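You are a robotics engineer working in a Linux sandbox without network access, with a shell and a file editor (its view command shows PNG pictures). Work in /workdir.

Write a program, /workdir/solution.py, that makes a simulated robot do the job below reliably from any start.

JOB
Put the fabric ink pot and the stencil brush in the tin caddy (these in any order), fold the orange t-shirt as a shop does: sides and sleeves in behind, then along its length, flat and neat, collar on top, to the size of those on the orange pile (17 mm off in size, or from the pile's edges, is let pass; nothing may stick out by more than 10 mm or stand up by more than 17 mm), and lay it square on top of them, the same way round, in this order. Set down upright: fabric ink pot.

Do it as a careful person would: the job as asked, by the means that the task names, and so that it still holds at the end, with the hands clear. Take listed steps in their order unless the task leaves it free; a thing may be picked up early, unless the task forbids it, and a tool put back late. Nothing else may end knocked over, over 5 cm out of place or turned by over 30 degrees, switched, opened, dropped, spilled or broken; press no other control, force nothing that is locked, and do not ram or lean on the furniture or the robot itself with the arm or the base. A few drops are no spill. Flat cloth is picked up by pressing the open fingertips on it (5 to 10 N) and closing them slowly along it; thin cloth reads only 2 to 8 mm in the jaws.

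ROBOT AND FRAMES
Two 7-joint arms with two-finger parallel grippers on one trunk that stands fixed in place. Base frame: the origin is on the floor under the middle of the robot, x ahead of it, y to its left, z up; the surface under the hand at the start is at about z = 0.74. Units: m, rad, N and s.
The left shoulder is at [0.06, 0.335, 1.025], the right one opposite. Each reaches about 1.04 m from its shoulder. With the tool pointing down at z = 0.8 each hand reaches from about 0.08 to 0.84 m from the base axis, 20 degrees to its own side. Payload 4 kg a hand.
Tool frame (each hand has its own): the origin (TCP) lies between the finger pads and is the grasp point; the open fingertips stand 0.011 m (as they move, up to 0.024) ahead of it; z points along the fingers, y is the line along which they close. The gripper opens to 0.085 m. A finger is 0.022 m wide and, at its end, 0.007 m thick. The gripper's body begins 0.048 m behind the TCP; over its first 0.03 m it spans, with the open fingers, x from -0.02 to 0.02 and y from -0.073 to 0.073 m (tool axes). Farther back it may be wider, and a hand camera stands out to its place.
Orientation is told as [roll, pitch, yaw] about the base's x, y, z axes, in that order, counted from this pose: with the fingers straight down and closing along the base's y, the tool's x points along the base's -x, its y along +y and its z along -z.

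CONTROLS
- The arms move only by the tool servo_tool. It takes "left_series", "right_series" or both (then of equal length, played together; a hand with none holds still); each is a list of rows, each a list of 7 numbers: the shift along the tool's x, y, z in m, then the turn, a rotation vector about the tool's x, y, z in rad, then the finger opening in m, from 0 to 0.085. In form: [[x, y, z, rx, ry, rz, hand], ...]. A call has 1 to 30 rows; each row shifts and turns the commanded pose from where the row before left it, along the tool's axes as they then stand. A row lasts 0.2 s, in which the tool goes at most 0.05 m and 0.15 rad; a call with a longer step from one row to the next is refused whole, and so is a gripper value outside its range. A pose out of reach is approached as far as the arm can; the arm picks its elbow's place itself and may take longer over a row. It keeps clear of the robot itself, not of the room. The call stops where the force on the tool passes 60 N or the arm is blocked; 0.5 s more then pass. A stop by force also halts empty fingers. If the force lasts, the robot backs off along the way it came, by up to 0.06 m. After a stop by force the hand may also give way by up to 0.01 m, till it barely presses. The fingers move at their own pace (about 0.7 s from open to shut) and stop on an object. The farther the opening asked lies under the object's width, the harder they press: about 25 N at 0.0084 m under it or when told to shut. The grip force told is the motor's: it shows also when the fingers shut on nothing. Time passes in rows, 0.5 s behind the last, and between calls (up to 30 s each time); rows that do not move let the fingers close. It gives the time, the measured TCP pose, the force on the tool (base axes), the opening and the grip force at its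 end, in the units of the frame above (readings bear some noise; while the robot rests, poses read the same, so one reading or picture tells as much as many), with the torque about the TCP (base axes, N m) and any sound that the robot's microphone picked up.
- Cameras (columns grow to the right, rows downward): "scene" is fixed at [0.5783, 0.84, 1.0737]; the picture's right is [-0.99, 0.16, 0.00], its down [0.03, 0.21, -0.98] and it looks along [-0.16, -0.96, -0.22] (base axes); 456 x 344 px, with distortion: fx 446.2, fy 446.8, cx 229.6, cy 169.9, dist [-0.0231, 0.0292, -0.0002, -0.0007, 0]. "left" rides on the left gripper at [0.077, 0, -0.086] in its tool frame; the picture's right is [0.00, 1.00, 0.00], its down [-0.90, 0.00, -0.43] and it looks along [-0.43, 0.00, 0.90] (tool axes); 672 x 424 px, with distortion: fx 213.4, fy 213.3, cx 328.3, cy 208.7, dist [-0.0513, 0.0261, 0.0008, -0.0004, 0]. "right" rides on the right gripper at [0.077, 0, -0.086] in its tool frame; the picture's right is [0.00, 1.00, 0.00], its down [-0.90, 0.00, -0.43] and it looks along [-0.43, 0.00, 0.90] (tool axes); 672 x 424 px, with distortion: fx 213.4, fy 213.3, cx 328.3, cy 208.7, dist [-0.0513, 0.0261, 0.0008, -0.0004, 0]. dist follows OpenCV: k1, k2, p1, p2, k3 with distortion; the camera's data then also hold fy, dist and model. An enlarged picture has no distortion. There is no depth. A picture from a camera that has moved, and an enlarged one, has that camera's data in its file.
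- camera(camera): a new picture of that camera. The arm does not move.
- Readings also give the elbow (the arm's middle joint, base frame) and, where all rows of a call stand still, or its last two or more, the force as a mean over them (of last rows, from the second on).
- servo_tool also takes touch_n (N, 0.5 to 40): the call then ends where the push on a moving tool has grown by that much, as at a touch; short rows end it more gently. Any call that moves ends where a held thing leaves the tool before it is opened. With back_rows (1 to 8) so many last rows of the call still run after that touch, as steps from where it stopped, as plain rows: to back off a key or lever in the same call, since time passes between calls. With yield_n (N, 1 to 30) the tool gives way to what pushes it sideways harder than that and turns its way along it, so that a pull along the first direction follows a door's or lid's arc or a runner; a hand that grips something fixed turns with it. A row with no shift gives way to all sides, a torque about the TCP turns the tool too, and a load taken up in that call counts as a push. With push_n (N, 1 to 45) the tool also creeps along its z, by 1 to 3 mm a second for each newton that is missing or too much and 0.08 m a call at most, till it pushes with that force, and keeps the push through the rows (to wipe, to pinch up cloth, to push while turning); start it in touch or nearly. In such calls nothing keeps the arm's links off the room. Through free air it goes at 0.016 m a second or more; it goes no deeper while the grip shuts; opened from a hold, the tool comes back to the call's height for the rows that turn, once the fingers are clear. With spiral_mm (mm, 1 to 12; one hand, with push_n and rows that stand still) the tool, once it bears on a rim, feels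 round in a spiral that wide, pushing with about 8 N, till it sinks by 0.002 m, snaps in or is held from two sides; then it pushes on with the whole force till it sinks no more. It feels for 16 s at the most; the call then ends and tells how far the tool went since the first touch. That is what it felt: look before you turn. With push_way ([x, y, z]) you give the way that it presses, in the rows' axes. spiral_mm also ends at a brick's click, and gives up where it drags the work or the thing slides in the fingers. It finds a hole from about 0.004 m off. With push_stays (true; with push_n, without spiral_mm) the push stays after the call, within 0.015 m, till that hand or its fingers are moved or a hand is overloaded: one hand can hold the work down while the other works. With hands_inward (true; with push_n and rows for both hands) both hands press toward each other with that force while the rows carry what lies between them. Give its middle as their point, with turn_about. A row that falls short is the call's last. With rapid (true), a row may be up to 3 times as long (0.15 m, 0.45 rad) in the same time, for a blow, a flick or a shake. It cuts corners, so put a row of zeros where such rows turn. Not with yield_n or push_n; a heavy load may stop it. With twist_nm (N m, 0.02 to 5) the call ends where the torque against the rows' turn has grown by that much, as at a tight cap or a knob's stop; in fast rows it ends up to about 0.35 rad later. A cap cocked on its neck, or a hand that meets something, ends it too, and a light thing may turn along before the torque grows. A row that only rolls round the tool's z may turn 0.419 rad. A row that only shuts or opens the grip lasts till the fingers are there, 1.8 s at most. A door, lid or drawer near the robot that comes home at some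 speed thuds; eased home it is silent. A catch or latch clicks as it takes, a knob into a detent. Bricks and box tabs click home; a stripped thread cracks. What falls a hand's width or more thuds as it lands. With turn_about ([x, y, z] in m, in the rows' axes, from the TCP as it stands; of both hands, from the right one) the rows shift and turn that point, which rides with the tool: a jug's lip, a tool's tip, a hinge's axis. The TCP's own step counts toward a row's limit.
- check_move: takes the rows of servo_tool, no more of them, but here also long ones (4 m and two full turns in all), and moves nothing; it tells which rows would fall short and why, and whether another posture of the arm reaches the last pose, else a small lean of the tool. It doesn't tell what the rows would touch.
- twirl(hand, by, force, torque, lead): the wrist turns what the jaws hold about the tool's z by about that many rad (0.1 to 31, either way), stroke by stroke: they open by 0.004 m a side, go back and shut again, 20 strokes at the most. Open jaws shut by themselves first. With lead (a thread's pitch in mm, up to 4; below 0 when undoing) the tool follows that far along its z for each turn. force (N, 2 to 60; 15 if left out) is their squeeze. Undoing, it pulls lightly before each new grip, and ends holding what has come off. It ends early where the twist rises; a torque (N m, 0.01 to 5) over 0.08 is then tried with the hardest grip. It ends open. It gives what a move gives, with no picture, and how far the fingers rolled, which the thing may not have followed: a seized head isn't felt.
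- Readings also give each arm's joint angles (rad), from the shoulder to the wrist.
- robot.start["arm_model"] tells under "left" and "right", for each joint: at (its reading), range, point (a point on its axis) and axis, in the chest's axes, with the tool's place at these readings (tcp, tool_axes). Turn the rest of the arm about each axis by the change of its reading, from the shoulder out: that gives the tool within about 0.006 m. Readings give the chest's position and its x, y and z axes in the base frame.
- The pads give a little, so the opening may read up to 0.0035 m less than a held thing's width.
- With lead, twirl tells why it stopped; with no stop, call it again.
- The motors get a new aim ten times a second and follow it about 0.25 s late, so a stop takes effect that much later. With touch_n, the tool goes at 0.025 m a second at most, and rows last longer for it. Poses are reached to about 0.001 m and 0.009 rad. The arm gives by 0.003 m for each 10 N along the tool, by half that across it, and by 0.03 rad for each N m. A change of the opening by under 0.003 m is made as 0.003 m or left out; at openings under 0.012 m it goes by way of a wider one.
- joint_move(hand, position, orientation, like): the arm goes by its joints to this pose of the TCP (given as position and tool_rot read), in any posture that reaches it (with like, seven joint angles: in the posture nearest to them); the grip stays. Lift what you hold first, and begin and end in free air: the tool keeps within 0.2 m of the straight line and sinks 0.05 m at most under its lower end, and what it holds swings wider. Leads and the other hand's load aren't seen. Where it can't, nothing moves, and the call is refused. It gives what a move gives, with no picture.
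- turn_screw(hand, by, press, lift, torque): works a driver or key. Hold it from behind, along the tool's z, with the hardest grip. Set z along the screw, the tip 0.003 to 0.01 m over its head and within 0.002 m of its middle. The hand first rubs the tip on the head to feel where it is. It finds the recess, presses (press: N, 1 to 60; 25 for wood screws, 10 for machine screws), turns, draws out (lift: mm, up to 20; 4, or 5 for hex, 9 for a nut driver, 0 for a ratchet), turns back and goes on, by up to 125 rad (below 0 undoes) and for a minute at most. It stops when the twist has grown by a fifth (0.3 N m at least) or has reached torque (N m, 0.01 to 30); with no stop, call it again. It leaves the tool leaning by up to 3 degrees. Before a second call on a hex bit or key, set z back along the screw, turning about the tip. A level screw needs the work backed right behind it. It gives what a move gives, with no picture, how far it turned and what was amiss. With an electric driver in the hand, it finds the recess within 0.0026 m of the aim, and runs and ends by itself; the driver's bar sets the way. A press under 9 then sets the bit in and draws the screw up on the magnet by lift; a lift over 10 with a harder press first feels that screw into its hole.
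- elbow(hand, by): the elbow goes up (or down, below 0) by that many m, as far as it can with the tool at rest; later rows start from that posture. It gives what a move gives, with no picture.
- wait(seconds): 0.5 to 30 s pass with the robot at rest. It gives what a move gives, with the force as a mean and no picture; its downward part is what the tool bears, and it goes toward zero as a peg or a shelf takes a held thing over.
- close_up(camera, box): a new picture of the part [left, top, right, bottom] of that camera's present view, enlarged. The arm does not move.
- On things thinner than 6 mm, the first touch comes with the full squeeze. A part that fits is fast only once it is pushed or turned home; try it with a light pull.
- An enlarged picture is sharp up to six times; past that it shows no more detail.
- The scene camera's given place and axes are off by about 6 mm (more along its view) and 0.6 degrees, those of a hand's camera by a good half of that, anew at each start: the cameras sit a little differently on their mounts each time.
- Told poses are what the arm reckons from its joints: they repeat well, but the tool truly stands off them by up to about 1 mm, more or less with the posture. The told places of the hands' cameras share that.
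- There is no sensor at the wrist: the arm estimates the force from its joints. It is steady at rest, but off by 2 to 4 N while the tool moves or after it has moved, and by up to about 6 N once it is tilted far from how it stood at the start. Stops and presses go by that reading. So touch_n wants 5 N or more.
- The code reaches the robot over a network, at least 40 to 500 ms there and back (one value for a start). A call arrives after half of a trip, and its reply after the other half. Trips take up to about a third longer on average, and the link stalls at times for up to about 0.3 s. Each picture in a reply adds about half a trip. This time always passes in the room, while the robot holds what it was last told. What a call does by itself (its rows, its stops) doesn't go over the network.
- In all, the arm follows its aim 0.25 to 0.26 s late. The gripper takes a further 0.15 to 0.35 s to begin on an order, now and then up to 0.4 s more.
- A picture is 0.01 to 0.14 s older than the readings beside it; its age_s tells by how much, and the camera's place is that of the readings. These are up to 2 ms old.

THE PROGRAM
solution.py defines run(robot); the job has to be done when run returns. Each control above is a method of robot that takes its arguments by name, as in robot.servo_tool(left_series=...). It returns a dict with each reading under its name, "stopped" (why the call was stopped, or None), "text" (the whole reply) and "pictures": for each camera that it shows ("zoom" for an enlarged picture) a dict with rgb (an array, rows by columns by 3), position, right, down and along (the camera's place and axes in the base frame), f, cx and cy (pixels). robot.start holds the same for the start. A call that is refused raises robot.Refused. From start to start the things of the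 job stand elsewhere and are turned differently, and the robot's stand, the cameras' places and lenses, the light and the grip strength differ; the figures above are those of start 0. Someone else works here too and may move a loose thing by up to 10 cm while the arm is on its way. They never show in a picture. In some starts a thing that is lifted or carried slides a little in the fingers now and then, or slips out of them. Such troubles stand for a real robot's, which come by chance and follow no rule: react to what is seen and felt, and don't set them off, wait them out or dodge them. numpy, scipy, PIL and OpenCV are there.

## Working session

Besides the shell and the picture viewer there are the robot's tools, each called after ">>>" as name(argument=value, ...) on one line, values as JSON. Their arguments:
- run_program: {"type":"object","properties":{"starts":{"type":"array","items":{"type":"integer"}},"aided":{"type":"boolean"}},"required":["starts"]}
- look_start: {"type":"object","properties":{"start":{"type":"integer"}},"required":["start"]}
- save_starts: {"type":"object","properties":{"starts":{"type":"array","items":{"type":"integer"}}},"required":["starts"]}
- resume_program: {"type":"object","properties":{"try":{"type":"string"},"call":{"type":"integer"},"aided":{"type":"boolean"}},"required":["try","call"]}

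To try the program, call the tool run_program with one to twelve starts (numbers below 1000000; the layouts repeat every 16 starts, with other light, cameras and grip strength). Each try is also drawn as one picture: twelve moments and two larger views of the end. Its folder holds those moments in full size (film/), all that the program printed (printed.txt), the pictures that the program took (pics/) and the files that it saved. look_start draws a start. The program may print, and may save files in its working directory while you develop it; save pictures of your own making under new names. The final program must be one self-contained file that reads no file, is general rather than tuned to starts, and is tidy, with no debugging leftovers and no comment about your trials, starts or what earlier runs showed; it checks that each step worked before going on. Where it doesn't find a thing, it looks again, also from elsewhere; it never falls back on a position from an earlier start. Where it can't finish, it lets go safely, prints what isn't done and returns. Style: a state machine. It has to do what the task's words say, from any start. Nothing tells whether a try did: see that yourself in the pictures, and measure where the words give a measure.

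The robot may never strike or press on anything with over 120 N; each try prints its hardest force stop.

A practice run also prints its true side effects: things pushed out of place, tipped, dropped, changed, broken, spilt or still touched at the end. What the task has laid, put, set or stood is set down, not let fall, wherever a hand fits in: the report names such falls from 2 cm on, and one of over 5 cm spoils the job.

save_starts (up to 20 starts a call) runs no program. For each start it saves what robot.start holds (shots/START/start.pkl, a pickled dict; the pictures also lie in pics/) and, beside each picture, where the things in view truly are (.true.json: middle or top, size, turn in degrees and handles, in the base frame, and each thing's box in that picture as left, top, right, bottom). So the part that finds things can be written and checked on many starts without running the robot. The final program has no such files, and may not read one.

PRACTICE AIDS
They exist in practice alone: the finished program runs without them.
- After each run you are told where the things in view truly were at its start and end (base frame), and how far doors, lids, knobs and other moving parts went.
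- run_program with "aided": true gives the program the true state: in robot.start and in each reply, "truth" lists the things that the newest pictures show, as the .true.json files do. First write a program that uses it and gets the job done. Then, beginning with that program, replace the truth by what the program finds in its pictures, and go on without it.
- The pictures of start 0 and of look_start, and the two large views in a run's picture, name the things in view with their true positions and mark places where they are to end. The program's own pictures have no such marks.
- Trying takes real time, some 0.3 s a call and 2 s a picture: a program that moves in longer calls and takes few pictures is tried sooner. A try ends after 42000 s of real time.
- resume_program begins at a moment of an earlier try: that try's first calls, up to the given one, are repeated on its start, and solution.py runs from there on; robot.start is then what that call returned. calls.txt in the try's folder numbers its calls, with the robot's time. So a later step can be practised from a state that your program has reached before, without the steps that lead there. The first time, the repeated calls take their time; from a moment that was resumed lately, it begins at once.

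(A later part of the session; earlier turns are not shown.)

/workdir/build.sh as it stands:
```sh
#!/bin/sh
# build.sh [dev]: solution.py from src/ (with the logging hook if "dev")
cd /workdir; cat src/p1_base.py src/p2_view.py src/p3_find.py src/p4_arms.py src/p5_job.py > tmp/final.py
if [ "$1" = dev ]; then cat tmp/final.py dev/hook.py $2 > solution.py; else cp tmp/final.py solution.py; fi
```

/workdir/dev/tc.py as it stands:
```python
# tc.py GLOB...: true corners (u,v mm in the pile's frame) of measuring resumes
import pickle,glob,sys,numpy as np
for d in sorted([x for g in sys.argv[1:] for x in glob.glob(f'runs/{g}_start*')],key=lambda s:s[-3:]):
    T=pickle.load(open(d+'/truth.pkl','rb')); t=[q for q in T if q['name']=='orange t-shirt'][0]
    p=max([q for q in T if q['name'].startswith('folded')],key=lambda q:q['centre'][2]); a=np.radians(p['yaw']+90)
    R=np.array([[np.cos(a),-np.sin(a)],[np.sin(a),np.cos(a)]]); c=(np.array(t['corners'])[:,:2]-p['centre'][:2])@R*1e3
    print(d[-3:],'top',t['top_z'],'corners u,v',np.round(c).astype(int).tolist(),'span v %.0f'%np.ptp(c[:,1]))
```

View /workdir/tmp/h.png

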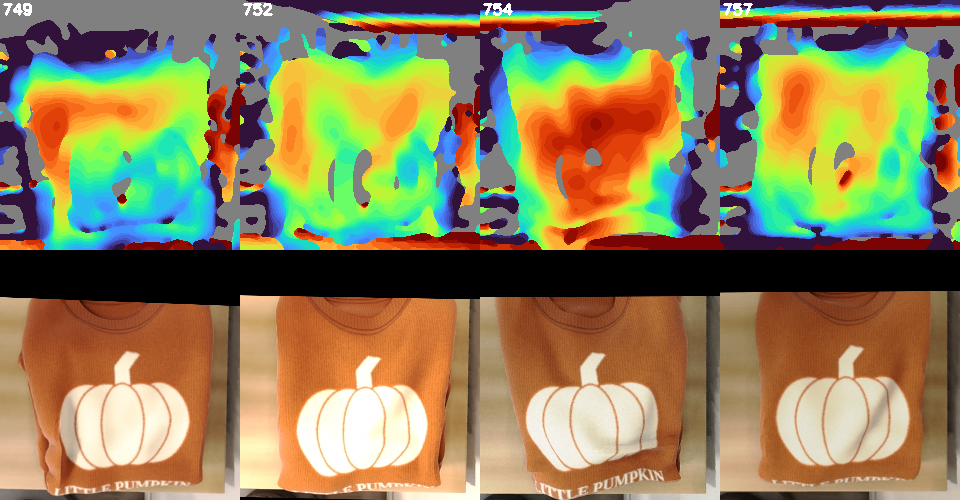

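>>> resume_program(try="066_start750", call=112, aided=true)

```text
start 750: the program ran to its end; ended at 287 s after 13 calls; force stops 0; side effects: none; picture: runs/071_start750/film.png
truly, at the start (base frame, m): fabric ink pot middle [0.481, -0.212, 0.766], turned -94.0 degrees; tin caddy top [0.735, -0.365, 0.743], turned -90.0 degrees; stencil brush middle [0.523, 0.214, 0.752], turned 153.0 degrees; orange t-shirt middle [0.646, -0.005, 0.742], its own corners (two of the hem, then the upper outer ends) [[0.415, 0.161, 0.742], [0.415, -0.172, 0.742], [0.761, -0.258, 0.743], [0.761, 0.247, 0.743]], the middle of its top edge [0.849, -0.005, 0.742], 100% lying open; folded orange t-shirt middle [0.536, -0.36, 0.771], turned -89.0 degrees; folded orange t-shirt middle [0.535, -0.368, 0.75], turned -91.0 degrees; tin caddy middle [0.735, -0.365, 0.755], turned -90.0 degrees; checked napkin middle [0.607, 0.469, 0.76], its own corners [[0.706, 0.527, 0.741], [0.653, 0.406, 0.741], [0.652, 0.416, 0.756], [0.493, 0.545, 0.741]], 28% lying open
truly, at the end (base frame, m): fabric ink pot middle [0.761, -0.403, 0.77], turned 177.0 degrees; tin caddy top [0.735, -0.365, 0.743], turned -90.0 degrees; stencil brush middle [0.736, -0.332, 0.756], turned 128.0 degrees; orange t-shirt middle [0.526, -0.363, 0.796], its own corners (two of the hem, then the upper outer ends) [[0.591, -0.337, 0.793], [0.608, -0.414, 0.789], [0.597, -0.321, 0.801], [0.572, -0.421, 0.8]], the middle of its top edge [0.642, -0.363, 0.783], 28% lying open; folded orange t-shirt middle [0.536, -0.36, 0.771], turned -89.0 degrees; folded orange t-shirt middle [0.535, -0.368, 0.75], turned -91.0 degrees; tin caddy middle [0.735, -0.365, 0.755], turned -90.0 degrees
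top_z 0.817 own [[0.591, -0.337, 0.793], [0.608, -0.414, 0.789]]
```

>>> resume_program(try="066_start751", call=112, aided=true)

```text
start 751: the program ran to its end; ended at 293 s after 13 calls; force stops 0; side effects: none; picture: runs/072_start751/film.png
truly, at the start (base frame, m): fabric ink pot middle [0.513, -0.206, 0.766], turned -102.0 degrees; tin caddy top [0.735, -0.365, 0.743], turned -90.0 degrees; stencil brush middle [0.615, 0.241, 0.752], turned -26.0 degrees; orange t-shirt middle [0.646, -0.005, 0.742], its own corners (two of the hem, then the upper outer ends) [[0.415, 0.161, 0.742], [0.415, -0.172, 0.742], [0.761, -0.258, 0.743], [0.761, 0.247, 0.743]], the middle of its top edge [0.849, -0.005, 0.742], 100% lying open; folded orange t-shirt middle [0.536, -0.36, 0.771], turned -89.0 degrees; folded orange t-shirt middle [0.535, -0.368, 0.75], turned -91.0 degrees; tin caddy middle [0.735, -0.365, 0.755], turned -90.0 degrees; checked napkin middle [0.607, 0.469, 0.76], its own corners [[0.706, 0.527, 0.741], [0.653, 0.406, 0.741], [0.652, 0.416, 0.756], [0.493, 0.545, 0.741]], 28% lying open
truly, at the end (base frame, m): fabric ink pot middle [0.756, -0.403, 0.77], turned 163.0 degrees; tin caddy top [0.735, -0.365, 0.743], turned -90.0 degrees; stencil brush middle [0.736, -0.331, 0.756], turned 128.0 degrees; orange t-shirt middle [0.525, -0.358, 0.795], its own corners (two of the hem, then the upper outer ends) [[0.615, -0.31, 0.786], [0.613, -0.41, 0.786], [0.589, -0.316, 0.807], [0.569, -0.399, 0.79]], the middle of its top edge [0.643, -0.352, 0.783], 28% lying open; folded orange t-shirt middle [0.536, -0.36, 0.771], turned -89.0 degrees; folded orange t-shirt middle [0.535, -0.368, 0.75], turned -91.0 degrees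; tin caddy middle [0.735, -0.365, 0.755], turned -90.0 degrees; checked napkin middle [0.607, 0.469, 0.76], its own corners [[0.706, 0.527, 0.741], [0.653, 0.406, 0.741], [0.652, 0.416, 0.756], [0.493, 0.545, 0.741]], 28% lying open
top_z 0.821 own [[0.615, -0.31, 0.786], [0.613, -0.41, 0.786]]
```

>>> resume_program(try="066_start753", call=117, aided=true)

```text
start 753: the program ran to its end; ended at 327 s after 13 calls; force stops 0; side effects: none; picture: runs/073_start753/film.png
truly, at the start (base frame, m): fabric ink pot middle [0.573, -0.209, 0.766], turned -89.0 degrees; tin caddy top [0.735, -0.365, 0.743], turned -90.0 degrees; stencil brush middle [0.595, 0.273, 0.787], turned -57.0 degrees; orange t-shirt middle [0.646, -0.005, 0.742], its own corners (two of the hem, then the upper outer ends) [[0.415, 0.162, 0.742], [0.415, -0.171, 0.742], [0.761, -0.257, 0.743], [0.761, 0.247, 0.743]], the middle of its top edge [0.849, -0.005, 0.742], 100% lying open; folded orange t-shirt middle [0.536, -0.36, 0.771], turned -89.0 degrees; folded orange t-shirt middle [0.535, -0.368, 0.75], turned -91.0 degrees; tin caddy middle [0.735, -0.365, 0.755], turned -90.0 degrees
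truly, at the end (base frame, m): fabric ink pot middle [0.753, -0.398, 0.77], turned 178.0 degrees; tin caddy top [0.735, -0.365, 0.743], turned -90.0 degrees; stencil brush middle [0.76, -0.325, 0.791], turned 140.0 degrees; orange t-shirt middle [0.528, -0.358, 0.797], its own corners (two of the hem, then the upper outer ends) [[0.605, -0.311, 0.787], [0.594, -0.389, 0.786], [0.591, -0.301, 0.803], [0.595, -0.404, 0.791]], the middle of its top edge [0.647, -0.354, 0.783], 28% lying open; folded orange t-shirt middle [0.536, -0.36, 0.771], turned -89.0 degrees; folded orange t-shirt middle [0.535, -0.368, 0.75], turned -91.0 degrees; tin caddy middle [0.735, -0.365, 0.755], turned -90.0 degrees
top_z 0.819 own [[0.605, -0.311, 0.787], [0.594, -0.389, 0.786]]
```

>>> resume_program(try="066_start755", call=118, aided=true)

```text
start 755: the program ran to its end; ended at 320 s after 13 calls; force stops 0; side effects: none; picture: runs/074_start755/film.png
truly, at the start (base frame, m): fabric ink pot middle [0.559, -0.208, 0.766], turned -77.0 degrees; tin caddy top [0.735, -0.365, 0.743], turned -90.0 degrees; stencil brush middle [0.562, 0.296, 0.752], turned 133.0 degrees; orange t-shirt middle [0.646, -0.005, 0.742], its own corners (two of the hem, then the upper outer ends) [[0.415, 0.162, 0.742], [0.415, -0.171, 0.742], [0.761, -0.257, 0.743], [0.761, 0.247, 0.743]], the middle of its top edge [0.849, -0.005, 0.742], 100% lying open; folded orange t-shirt middle [0.536, -0.36, 0.771], turned -89.0 degrees; folded orange t-shirt middle [0.535, -0.368, 0.75], turned -91.0 degrees; checked napkin middle [0.607, 0.469, 0.76], its own corners [[0.706, 0.527, 0.741], [0.652, 0.406, 0.741], [0.652, 0.416, 0.756], [0.493, 0.545, 0.741]], 28% lying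 open; tin caddy middle [0.735, -0.365, 0.755], turned -90.0 degrees
truly, at the end (base frame, m): fabric ink pot middle [0.762, -0.403, 0.77], turned -168.0 degrees; tin caddy top [0.735, -0.365, 0.743], turned -90.0 degrees; stencil brush middle [0.735, -0.333, 0.756], turned -52.0 degrees; orange t-shirt middle [0.525, -0.364, 0.797], its own corners (two of the hem, then the upper outer ends) [[0.614, -0.329, 0.794], [0.606, -0.41, 0.792], [0.597, -0.319, 0.807], [0.577, -0.416, 0.795]], the middle of its top edge [0.638, -0.36, 0.783], 27% lying open; folded orange t-shirt middle [0.536, -0.36, 0.771], turned -89.0 degrees; folded orange t-shirt middle [0.535, -0.368, 0.75], turned -91.0 degrees; tin caddy middle [0.735, -0.365, 0.755], turned -90.0 degrees
top_z 0.822 own [[0.614, -0.329, 0.794], [0.606, -0.41, 0.792]]
```

>>> resume_program(try="066_start756", call=98, aided=true)

```text
start 756: the program ran to its end; ended at 254 s after 13 calls; force stops 0; side effects: none; picture: runs/075_start756/film.png
truly, at the start (base frame, m): fabric ink pot middle [0.506, -0.214, 0.766], turned -80.0 degrees; tin caddy top [0.735, -0.365, 0.743], turned -90.0 degrees; stencil brush middle [0.465, 0.197, 0.787], turned -119.0 degrees; orange t-shirt middle [0.646, -0.005, 0.742], its own corners (two of the hem, then the upper outer ends) [[0.415, 0.162, 0.742], [0.415, -0.171, 0.742], [0.761, -0.257, 0.743], [0.761, 0.247, 0.743]], the middle of its top edge [0.849, -0.005, 0.742], 100% lying open; folded orange t-shirt middle [0.536, -0.36, 0.771], turned -89.0 degrees; folded orange t-shirt middle [0.535, -0.368, 0.75], turned -91.0 degrees; tin caddy middle [0.735, -0.365, 0.755], turned -90.0 degrees
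truly, at the end (base frame, m): fabric ink pot middle [0.752, -0.396, 0.77], turned -172.0 degrees; tin caddy top [0.735, -0.365, 0.743], turned -90.0 degrees; stencil brush middle [0.759, -0.326, 0.791], turned -172.0 degrees; orange t-shirt middle [0.522, -0.364, 0.796], its own corners (two of the hem, then the upper outer ends) [[0.605, -0.324, 0.783], [0.602, -0.412, 0.788], [0.597, -0.322, 0.797], [0.577, -0.418, 0.801]], the middle of its top edge [0.637, -0.367, 0.783], 28% lying open; folded orange t-shirt middle [0.536, -0.36, 0.771], turned -89.0 degrees; folded orange t-shirt middle [0.535, -0.368, 0.75], turned -91.0 degrees; tin caddy middle [0.735, -0.365, 0.755], turned -90.0 degrees
top_z 0.82 own [[0.605, -0.324, 0.783], [0.602, -0.412, 0.788]]
```

>>> resume_program(try="066_start758", call=114, aided=true)

```text
start 758: the program ran to its end; ended at 326 s after 13 calls; force stops 0; side effects: none; picture: runs/076_start758/film.png
truly, at the start (base frame, m): fabric ink pot middle [0.48, -0.205, 0.766], turned -82.0 degrees; tin caddy top [0.735, -0.365, 0.743], turned -90.0 degrees; stencil brush middle [0.587, 0.258, 0.787], turned -116.0 degrees; orange t-shirt middle [0.646, -0.005, 0.742], its own corners (two of the hem, then the upper outer ends) [[0.415, 0.162, 0.742], [0.415, -0.171, 0.742], [0.761, -0.257, 0.743], [0.761, 0.247, 0.743]], the middle of its top edge [0.849, -0.005, 0.742], 100% lying open; folded orange t-shirt middle [0.536, -0.36, 0.771], turned -89.0 degrees; folded orange t-shirt middle [0.535, -0.368, 0.75], turned -91.0 degrees; tin caddy middle [0.735, -0.365, 0.755], turned -90.0 degrees
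truly, at the end (base frame, m): fabric ink pot middle [0.754, -0.396, 0.77], turned -173.0 degrees; tin caddy top [0.735, -0.365, 0.743], turned -90.0 degrees; stencil brush middle [0.758, -0.327, 0.791], turned 81.0 degrees; orange t-shirt middle [0.522, -0.361, 0.797], its own corners (two of the hem, then the upper outer ends) [[0.605, -0.329, 0.785], [0.596, -0.395, 0.785], [0.587, -0.313, 0.801], [0.569, -0.412, 0.797]], the middle of its top edge [0.639, -0.351, 0.783], 28% lying open; folded orange t-shirt middle [0.536, -0.36, 0.771], turned -89.0 degrees; folded orange t-shirt middle [0.535, -0.368, 0.75], turned -91.0 degrees; tin caddy middle [0.735, -0.365, 0.755], turned -90.0 degrees
top_z 0.817 own [[0.605, -0.329, 0.785], [0.596, -0.395, 0.785]]
```

>>> resume_program(try="066_start759", call=98, aided=true)

```text
start 759: the program ran to its end; ended at 266 s after 13 calls; force stops 0; side effects: none; picture: runs/077_start759/film.png
truly, at the start (base frame, m): fabric ink pot middle [0.48, -0.207, 0.766], turned -101.0 degrees; tin caddy top [0.735, -0.365, 0.743], turned -90.0 degrees; stencil brush middle [0.573, 0.186, 0.787], turned -126.0 degrees; orange t-shirt middle [0.646, -0.005, 0.742], its own corners (two of the hem, then the upper outer ends) [[0.415, 0.162, 0.742], [0.415, -0.171, 0.742], [0.761, -0.257, 0.743], [0.761, 0.247, 0.743]], the middle of its top edge [0.849, -0.005, 0.742], 100% lying open; folded orange t-shirt middle [0.536, -0.36, 0.771], turned -89.0 degrees; folded orange t-shirt middle [0.535, -0.368, 0.75], turned -91.0 degrees; tin caddy middle [0.735, -0.365, 0.755], turned -90.0 degrees
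truly, at the end (base frame, m): fabric ink pot middle [0.751, -0.398, 0.77], turned 167.0 degrees; tin caddy top [0.735, -0.365, 0.743], turned -90.0 degrees; stencil brush middle [0.758, -0.326, 0.791], turned -171.0 degrees; orange t-shirt middle [0.525, -0.359, 0.797], its own corners (two of the hem, then the upper outer ends) [[0.623, -0.298, 0.788], [0.591, -0.406, 0.788], [0.59, -0.314, 0.803], [0.565, -0.414, 0.8]], the middle of its top edge [0.643, -0.355, 0.783], 28% lying open; folded orange t-shirt middle [0.537, -0.361, 0.771], turned -90.0 degrees; folded orange t-shirt middle [0.535, -0.368, 0.75], turned -91.0 degrees; tin caddy middle [0.735, -0.365, 0.755], turned -90.0 degrees; checked napkin middle [0.607, 0.469, 0.76], its own corners [[0.706, 0.527, 0.741], [0.652, 0.406, 0.741], [0.652, 0.416, 0.756], [0.493, 0.545, 0.741]], 28% lying open
top_z 0.817 own [[0.623, -0.298, 0.788], [0.591, -0.406, 0.788]]
```

```bash
cd /workdir && ./build.sh && cmp solution.py runs/066_start759/solution.py && echo restored; python3 dev/st2.py 066 '07[1-7]' 2>/dev/null | cut -d' ' -f1-4,13-; python3 dev/tc.py '07[1-7]'; grep -nE "open\(|pickle|truth|LOG|import " solution.py; grep -niE "\b(trial|start [0-9]|run [0-9]|debug|todo)\b" solution.py; python3 - <<'E'
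import re
for s in range(748,760):
    L=open(f'/workdir/runs/066_start{s}/calls.txt').read().split('\n'); print(s,len(L)-1,sum('joint_move' in l for l in L),end=' | ')
E
```

```text
restored
750 true top 35 median 28.0 p10/p90 [20. 33.]
751 true top 39 median 25.0 p10/p90 [20. 37.]
753 true top 37 median 28.0 p10/p90 [17. 35.]
755 true top 40 median 29.0 p10/p90 [20. 35.]
756 true top 38 median 27.0 p10/p90 [20. 34.]
758 true top 35 median 28.0 p10/p90 [19. 33.]
759 true top 35 median 29.0 p10/p90 [18. 34.]
750 top 0.817 corners u,v [[96, -103], [104, 82], [-111, 80], [-108, -83]] span v 185
751 top 0.821 corners u,v [[100, -93], [98, 93], [-103, 90], [-110, -85]] span v 186
753 top 0.819 corners u,v [[113, -75], [104, 90], [-107, 83], [-113, -76]] span v 166
755 top 0.822 corners u,v [[94, -98], [99, 85], [-109, 83], [-108, -80]] span v 183
756 top 0.82 corners u,v [[84, -101], [95, 88], [-119, 70], [-114, -76]] span v 190
758 top 0.817 corners u,v [[89, -89], [94, 96], [-115, 80], [-114, -86]] span v 185
759 top 0.817 corners u,v [[98, -82], [97, 92], [-108, 85], [-112, -85]] span v 177
6:from dataclasses import dataclass, replace
7:from typing import NamedTuple
9:import cv2
10:import numpy as np
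11:from scipy.optimize import least_squares, minimize
12:from scipy.spatial import cKDTree
13:from scipy.spatial.transform import Rotation
748 118 23 | 749 112 23 | 750 112 23 | 751 112 23 | 752 98 19 | 753 117 23 | 754 95 19 | 755 118 23 | 756 98 19 | 757 95 19 | 758 114 23 | 759 98 19 | 
```

View /workdir/tmp/h.png

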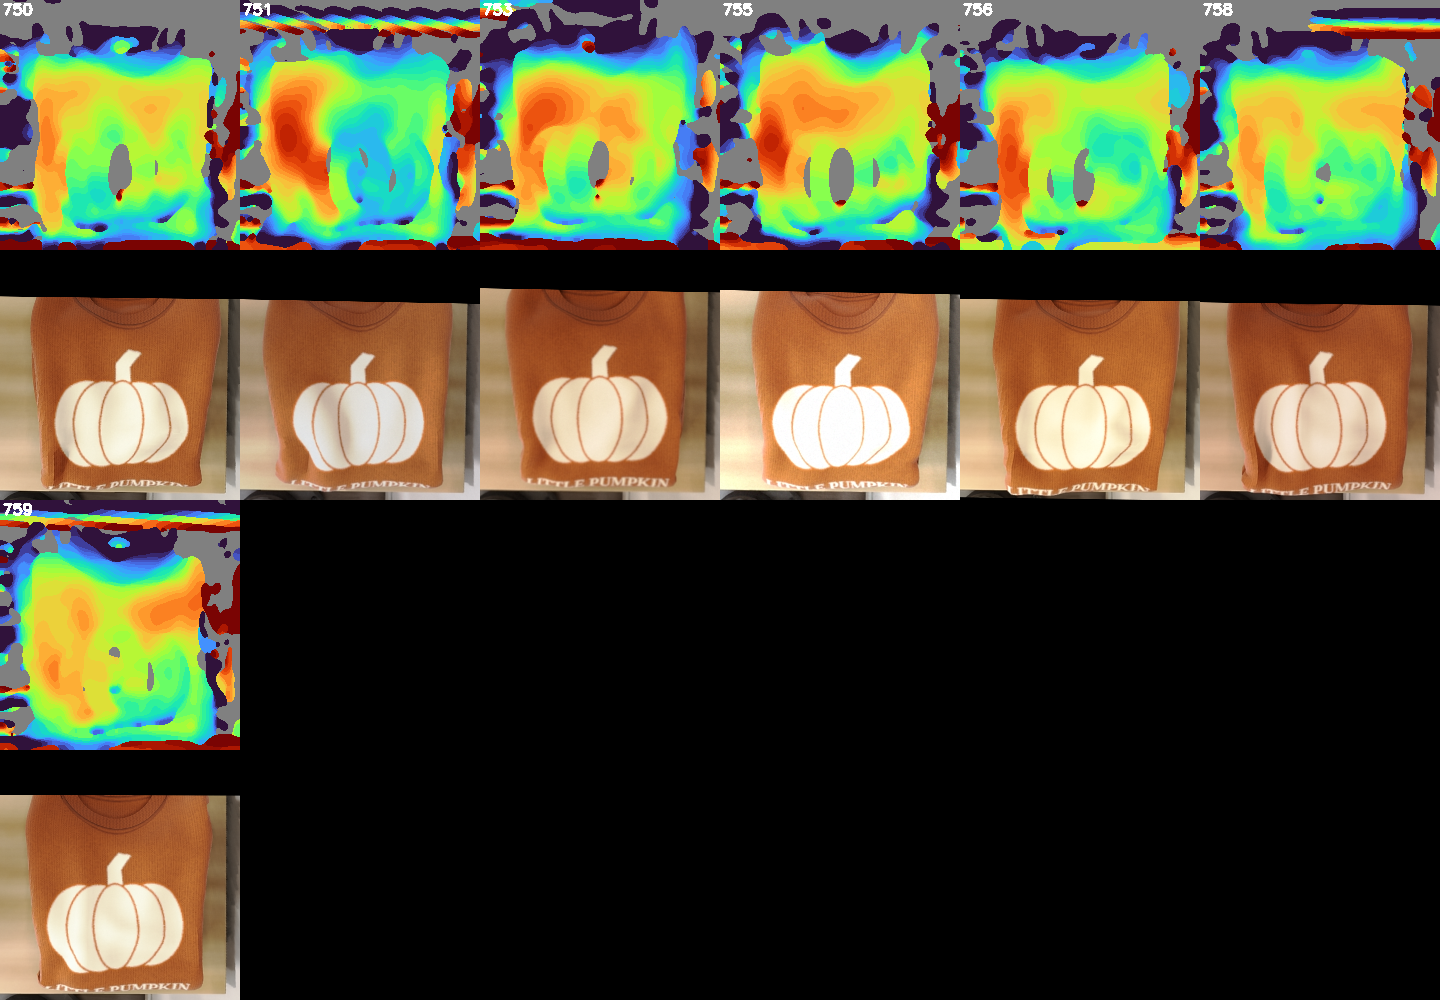

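```bash
cd /workdir && python3 - <<'E'
import glob,json
for s in (748,750,753,755,758,759):
    out=[]
    for f in sorted(glob.glob(f'runs/066_start{s}/pics/*.json')):
        n=f.split('/')[-1][:-5]
        if n.startswith('000'): continue
        p=json.load(open(f))['position']
        if p[2]<1.03: out.append('%s(%.2f,%.2f,%.2f)'%(n.split('_')[1][0],*p))
    print(s,' '.join(out))
E
cmp solution.py tmp/solution_066.py && python3 -c "import solution; print('ok', solution.run)"; rm -rf __pycache__
```

```text
748 r(0.56,-0.18,1.00) r(0.56,-0.17,0.94) r(0.73,-0.21,0.93) l(0.54,0.30,0.99) l(0.55,0.29,0.93) r(0.54,-0.23,0.99) r(0.56,-0.23,0.93) r(0.74,-0.20,0.92)
750 r(0.48,-0.19,1.00) r(0.48,-0.18,0.94) r(0.73,-0.20,0.93) l(0.52,0.21,0.99) l(0.54,0.21,0.93) r(0.52,-0.22,0.99) r(0.53,-0.23,0.93) r(0.71,-0.20,0.92)
753 r(0.57,-0.19,1.00) r(0.57,-0.17,0.94) r(0.72,-0.20,0.93) r(0.57,0.25,1.01) r(0.59,0.27,0.96) r(0.70,-0.20,0.96) r(0.51,-0.20,1.02) r(0.51,-0.18,0.96) r(0.73,-0.20,0.95)
755 r(0.56,-0.19,1.00) r(0.56,-0.17,0.94) r(0.73,-0.21,0.93) l(0.56,0.30,0.99) l(0.57,0.28,0.93) r(0.52,-0.22,0.99) r(0.53,-0.23,0.93) r(0.71,-0.20,0.92)
758 r(0.48,-0.19,1.00) r(0.48,-0.17,0.94) r(0.73,-0.20,0.93) r(0.56,0.23,1.02) r(0.58,0.25,0.96) r(0.70,-0.21,0.96) r(0.51,-0.20,1.02) r(0.51,-0.19,0.96) r(0.73,-0.20,0.95)
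759 r(0.48,-0.19,1.00) r(0.48,-0.17,0.94) r(0.73,-0.20,0.93) r(0.58,0.20,1.02) r(0.60,0.21,0.96) r(0.73,-0.21,0.95)
ok <function run at 0x7f1d6feaf740>
```

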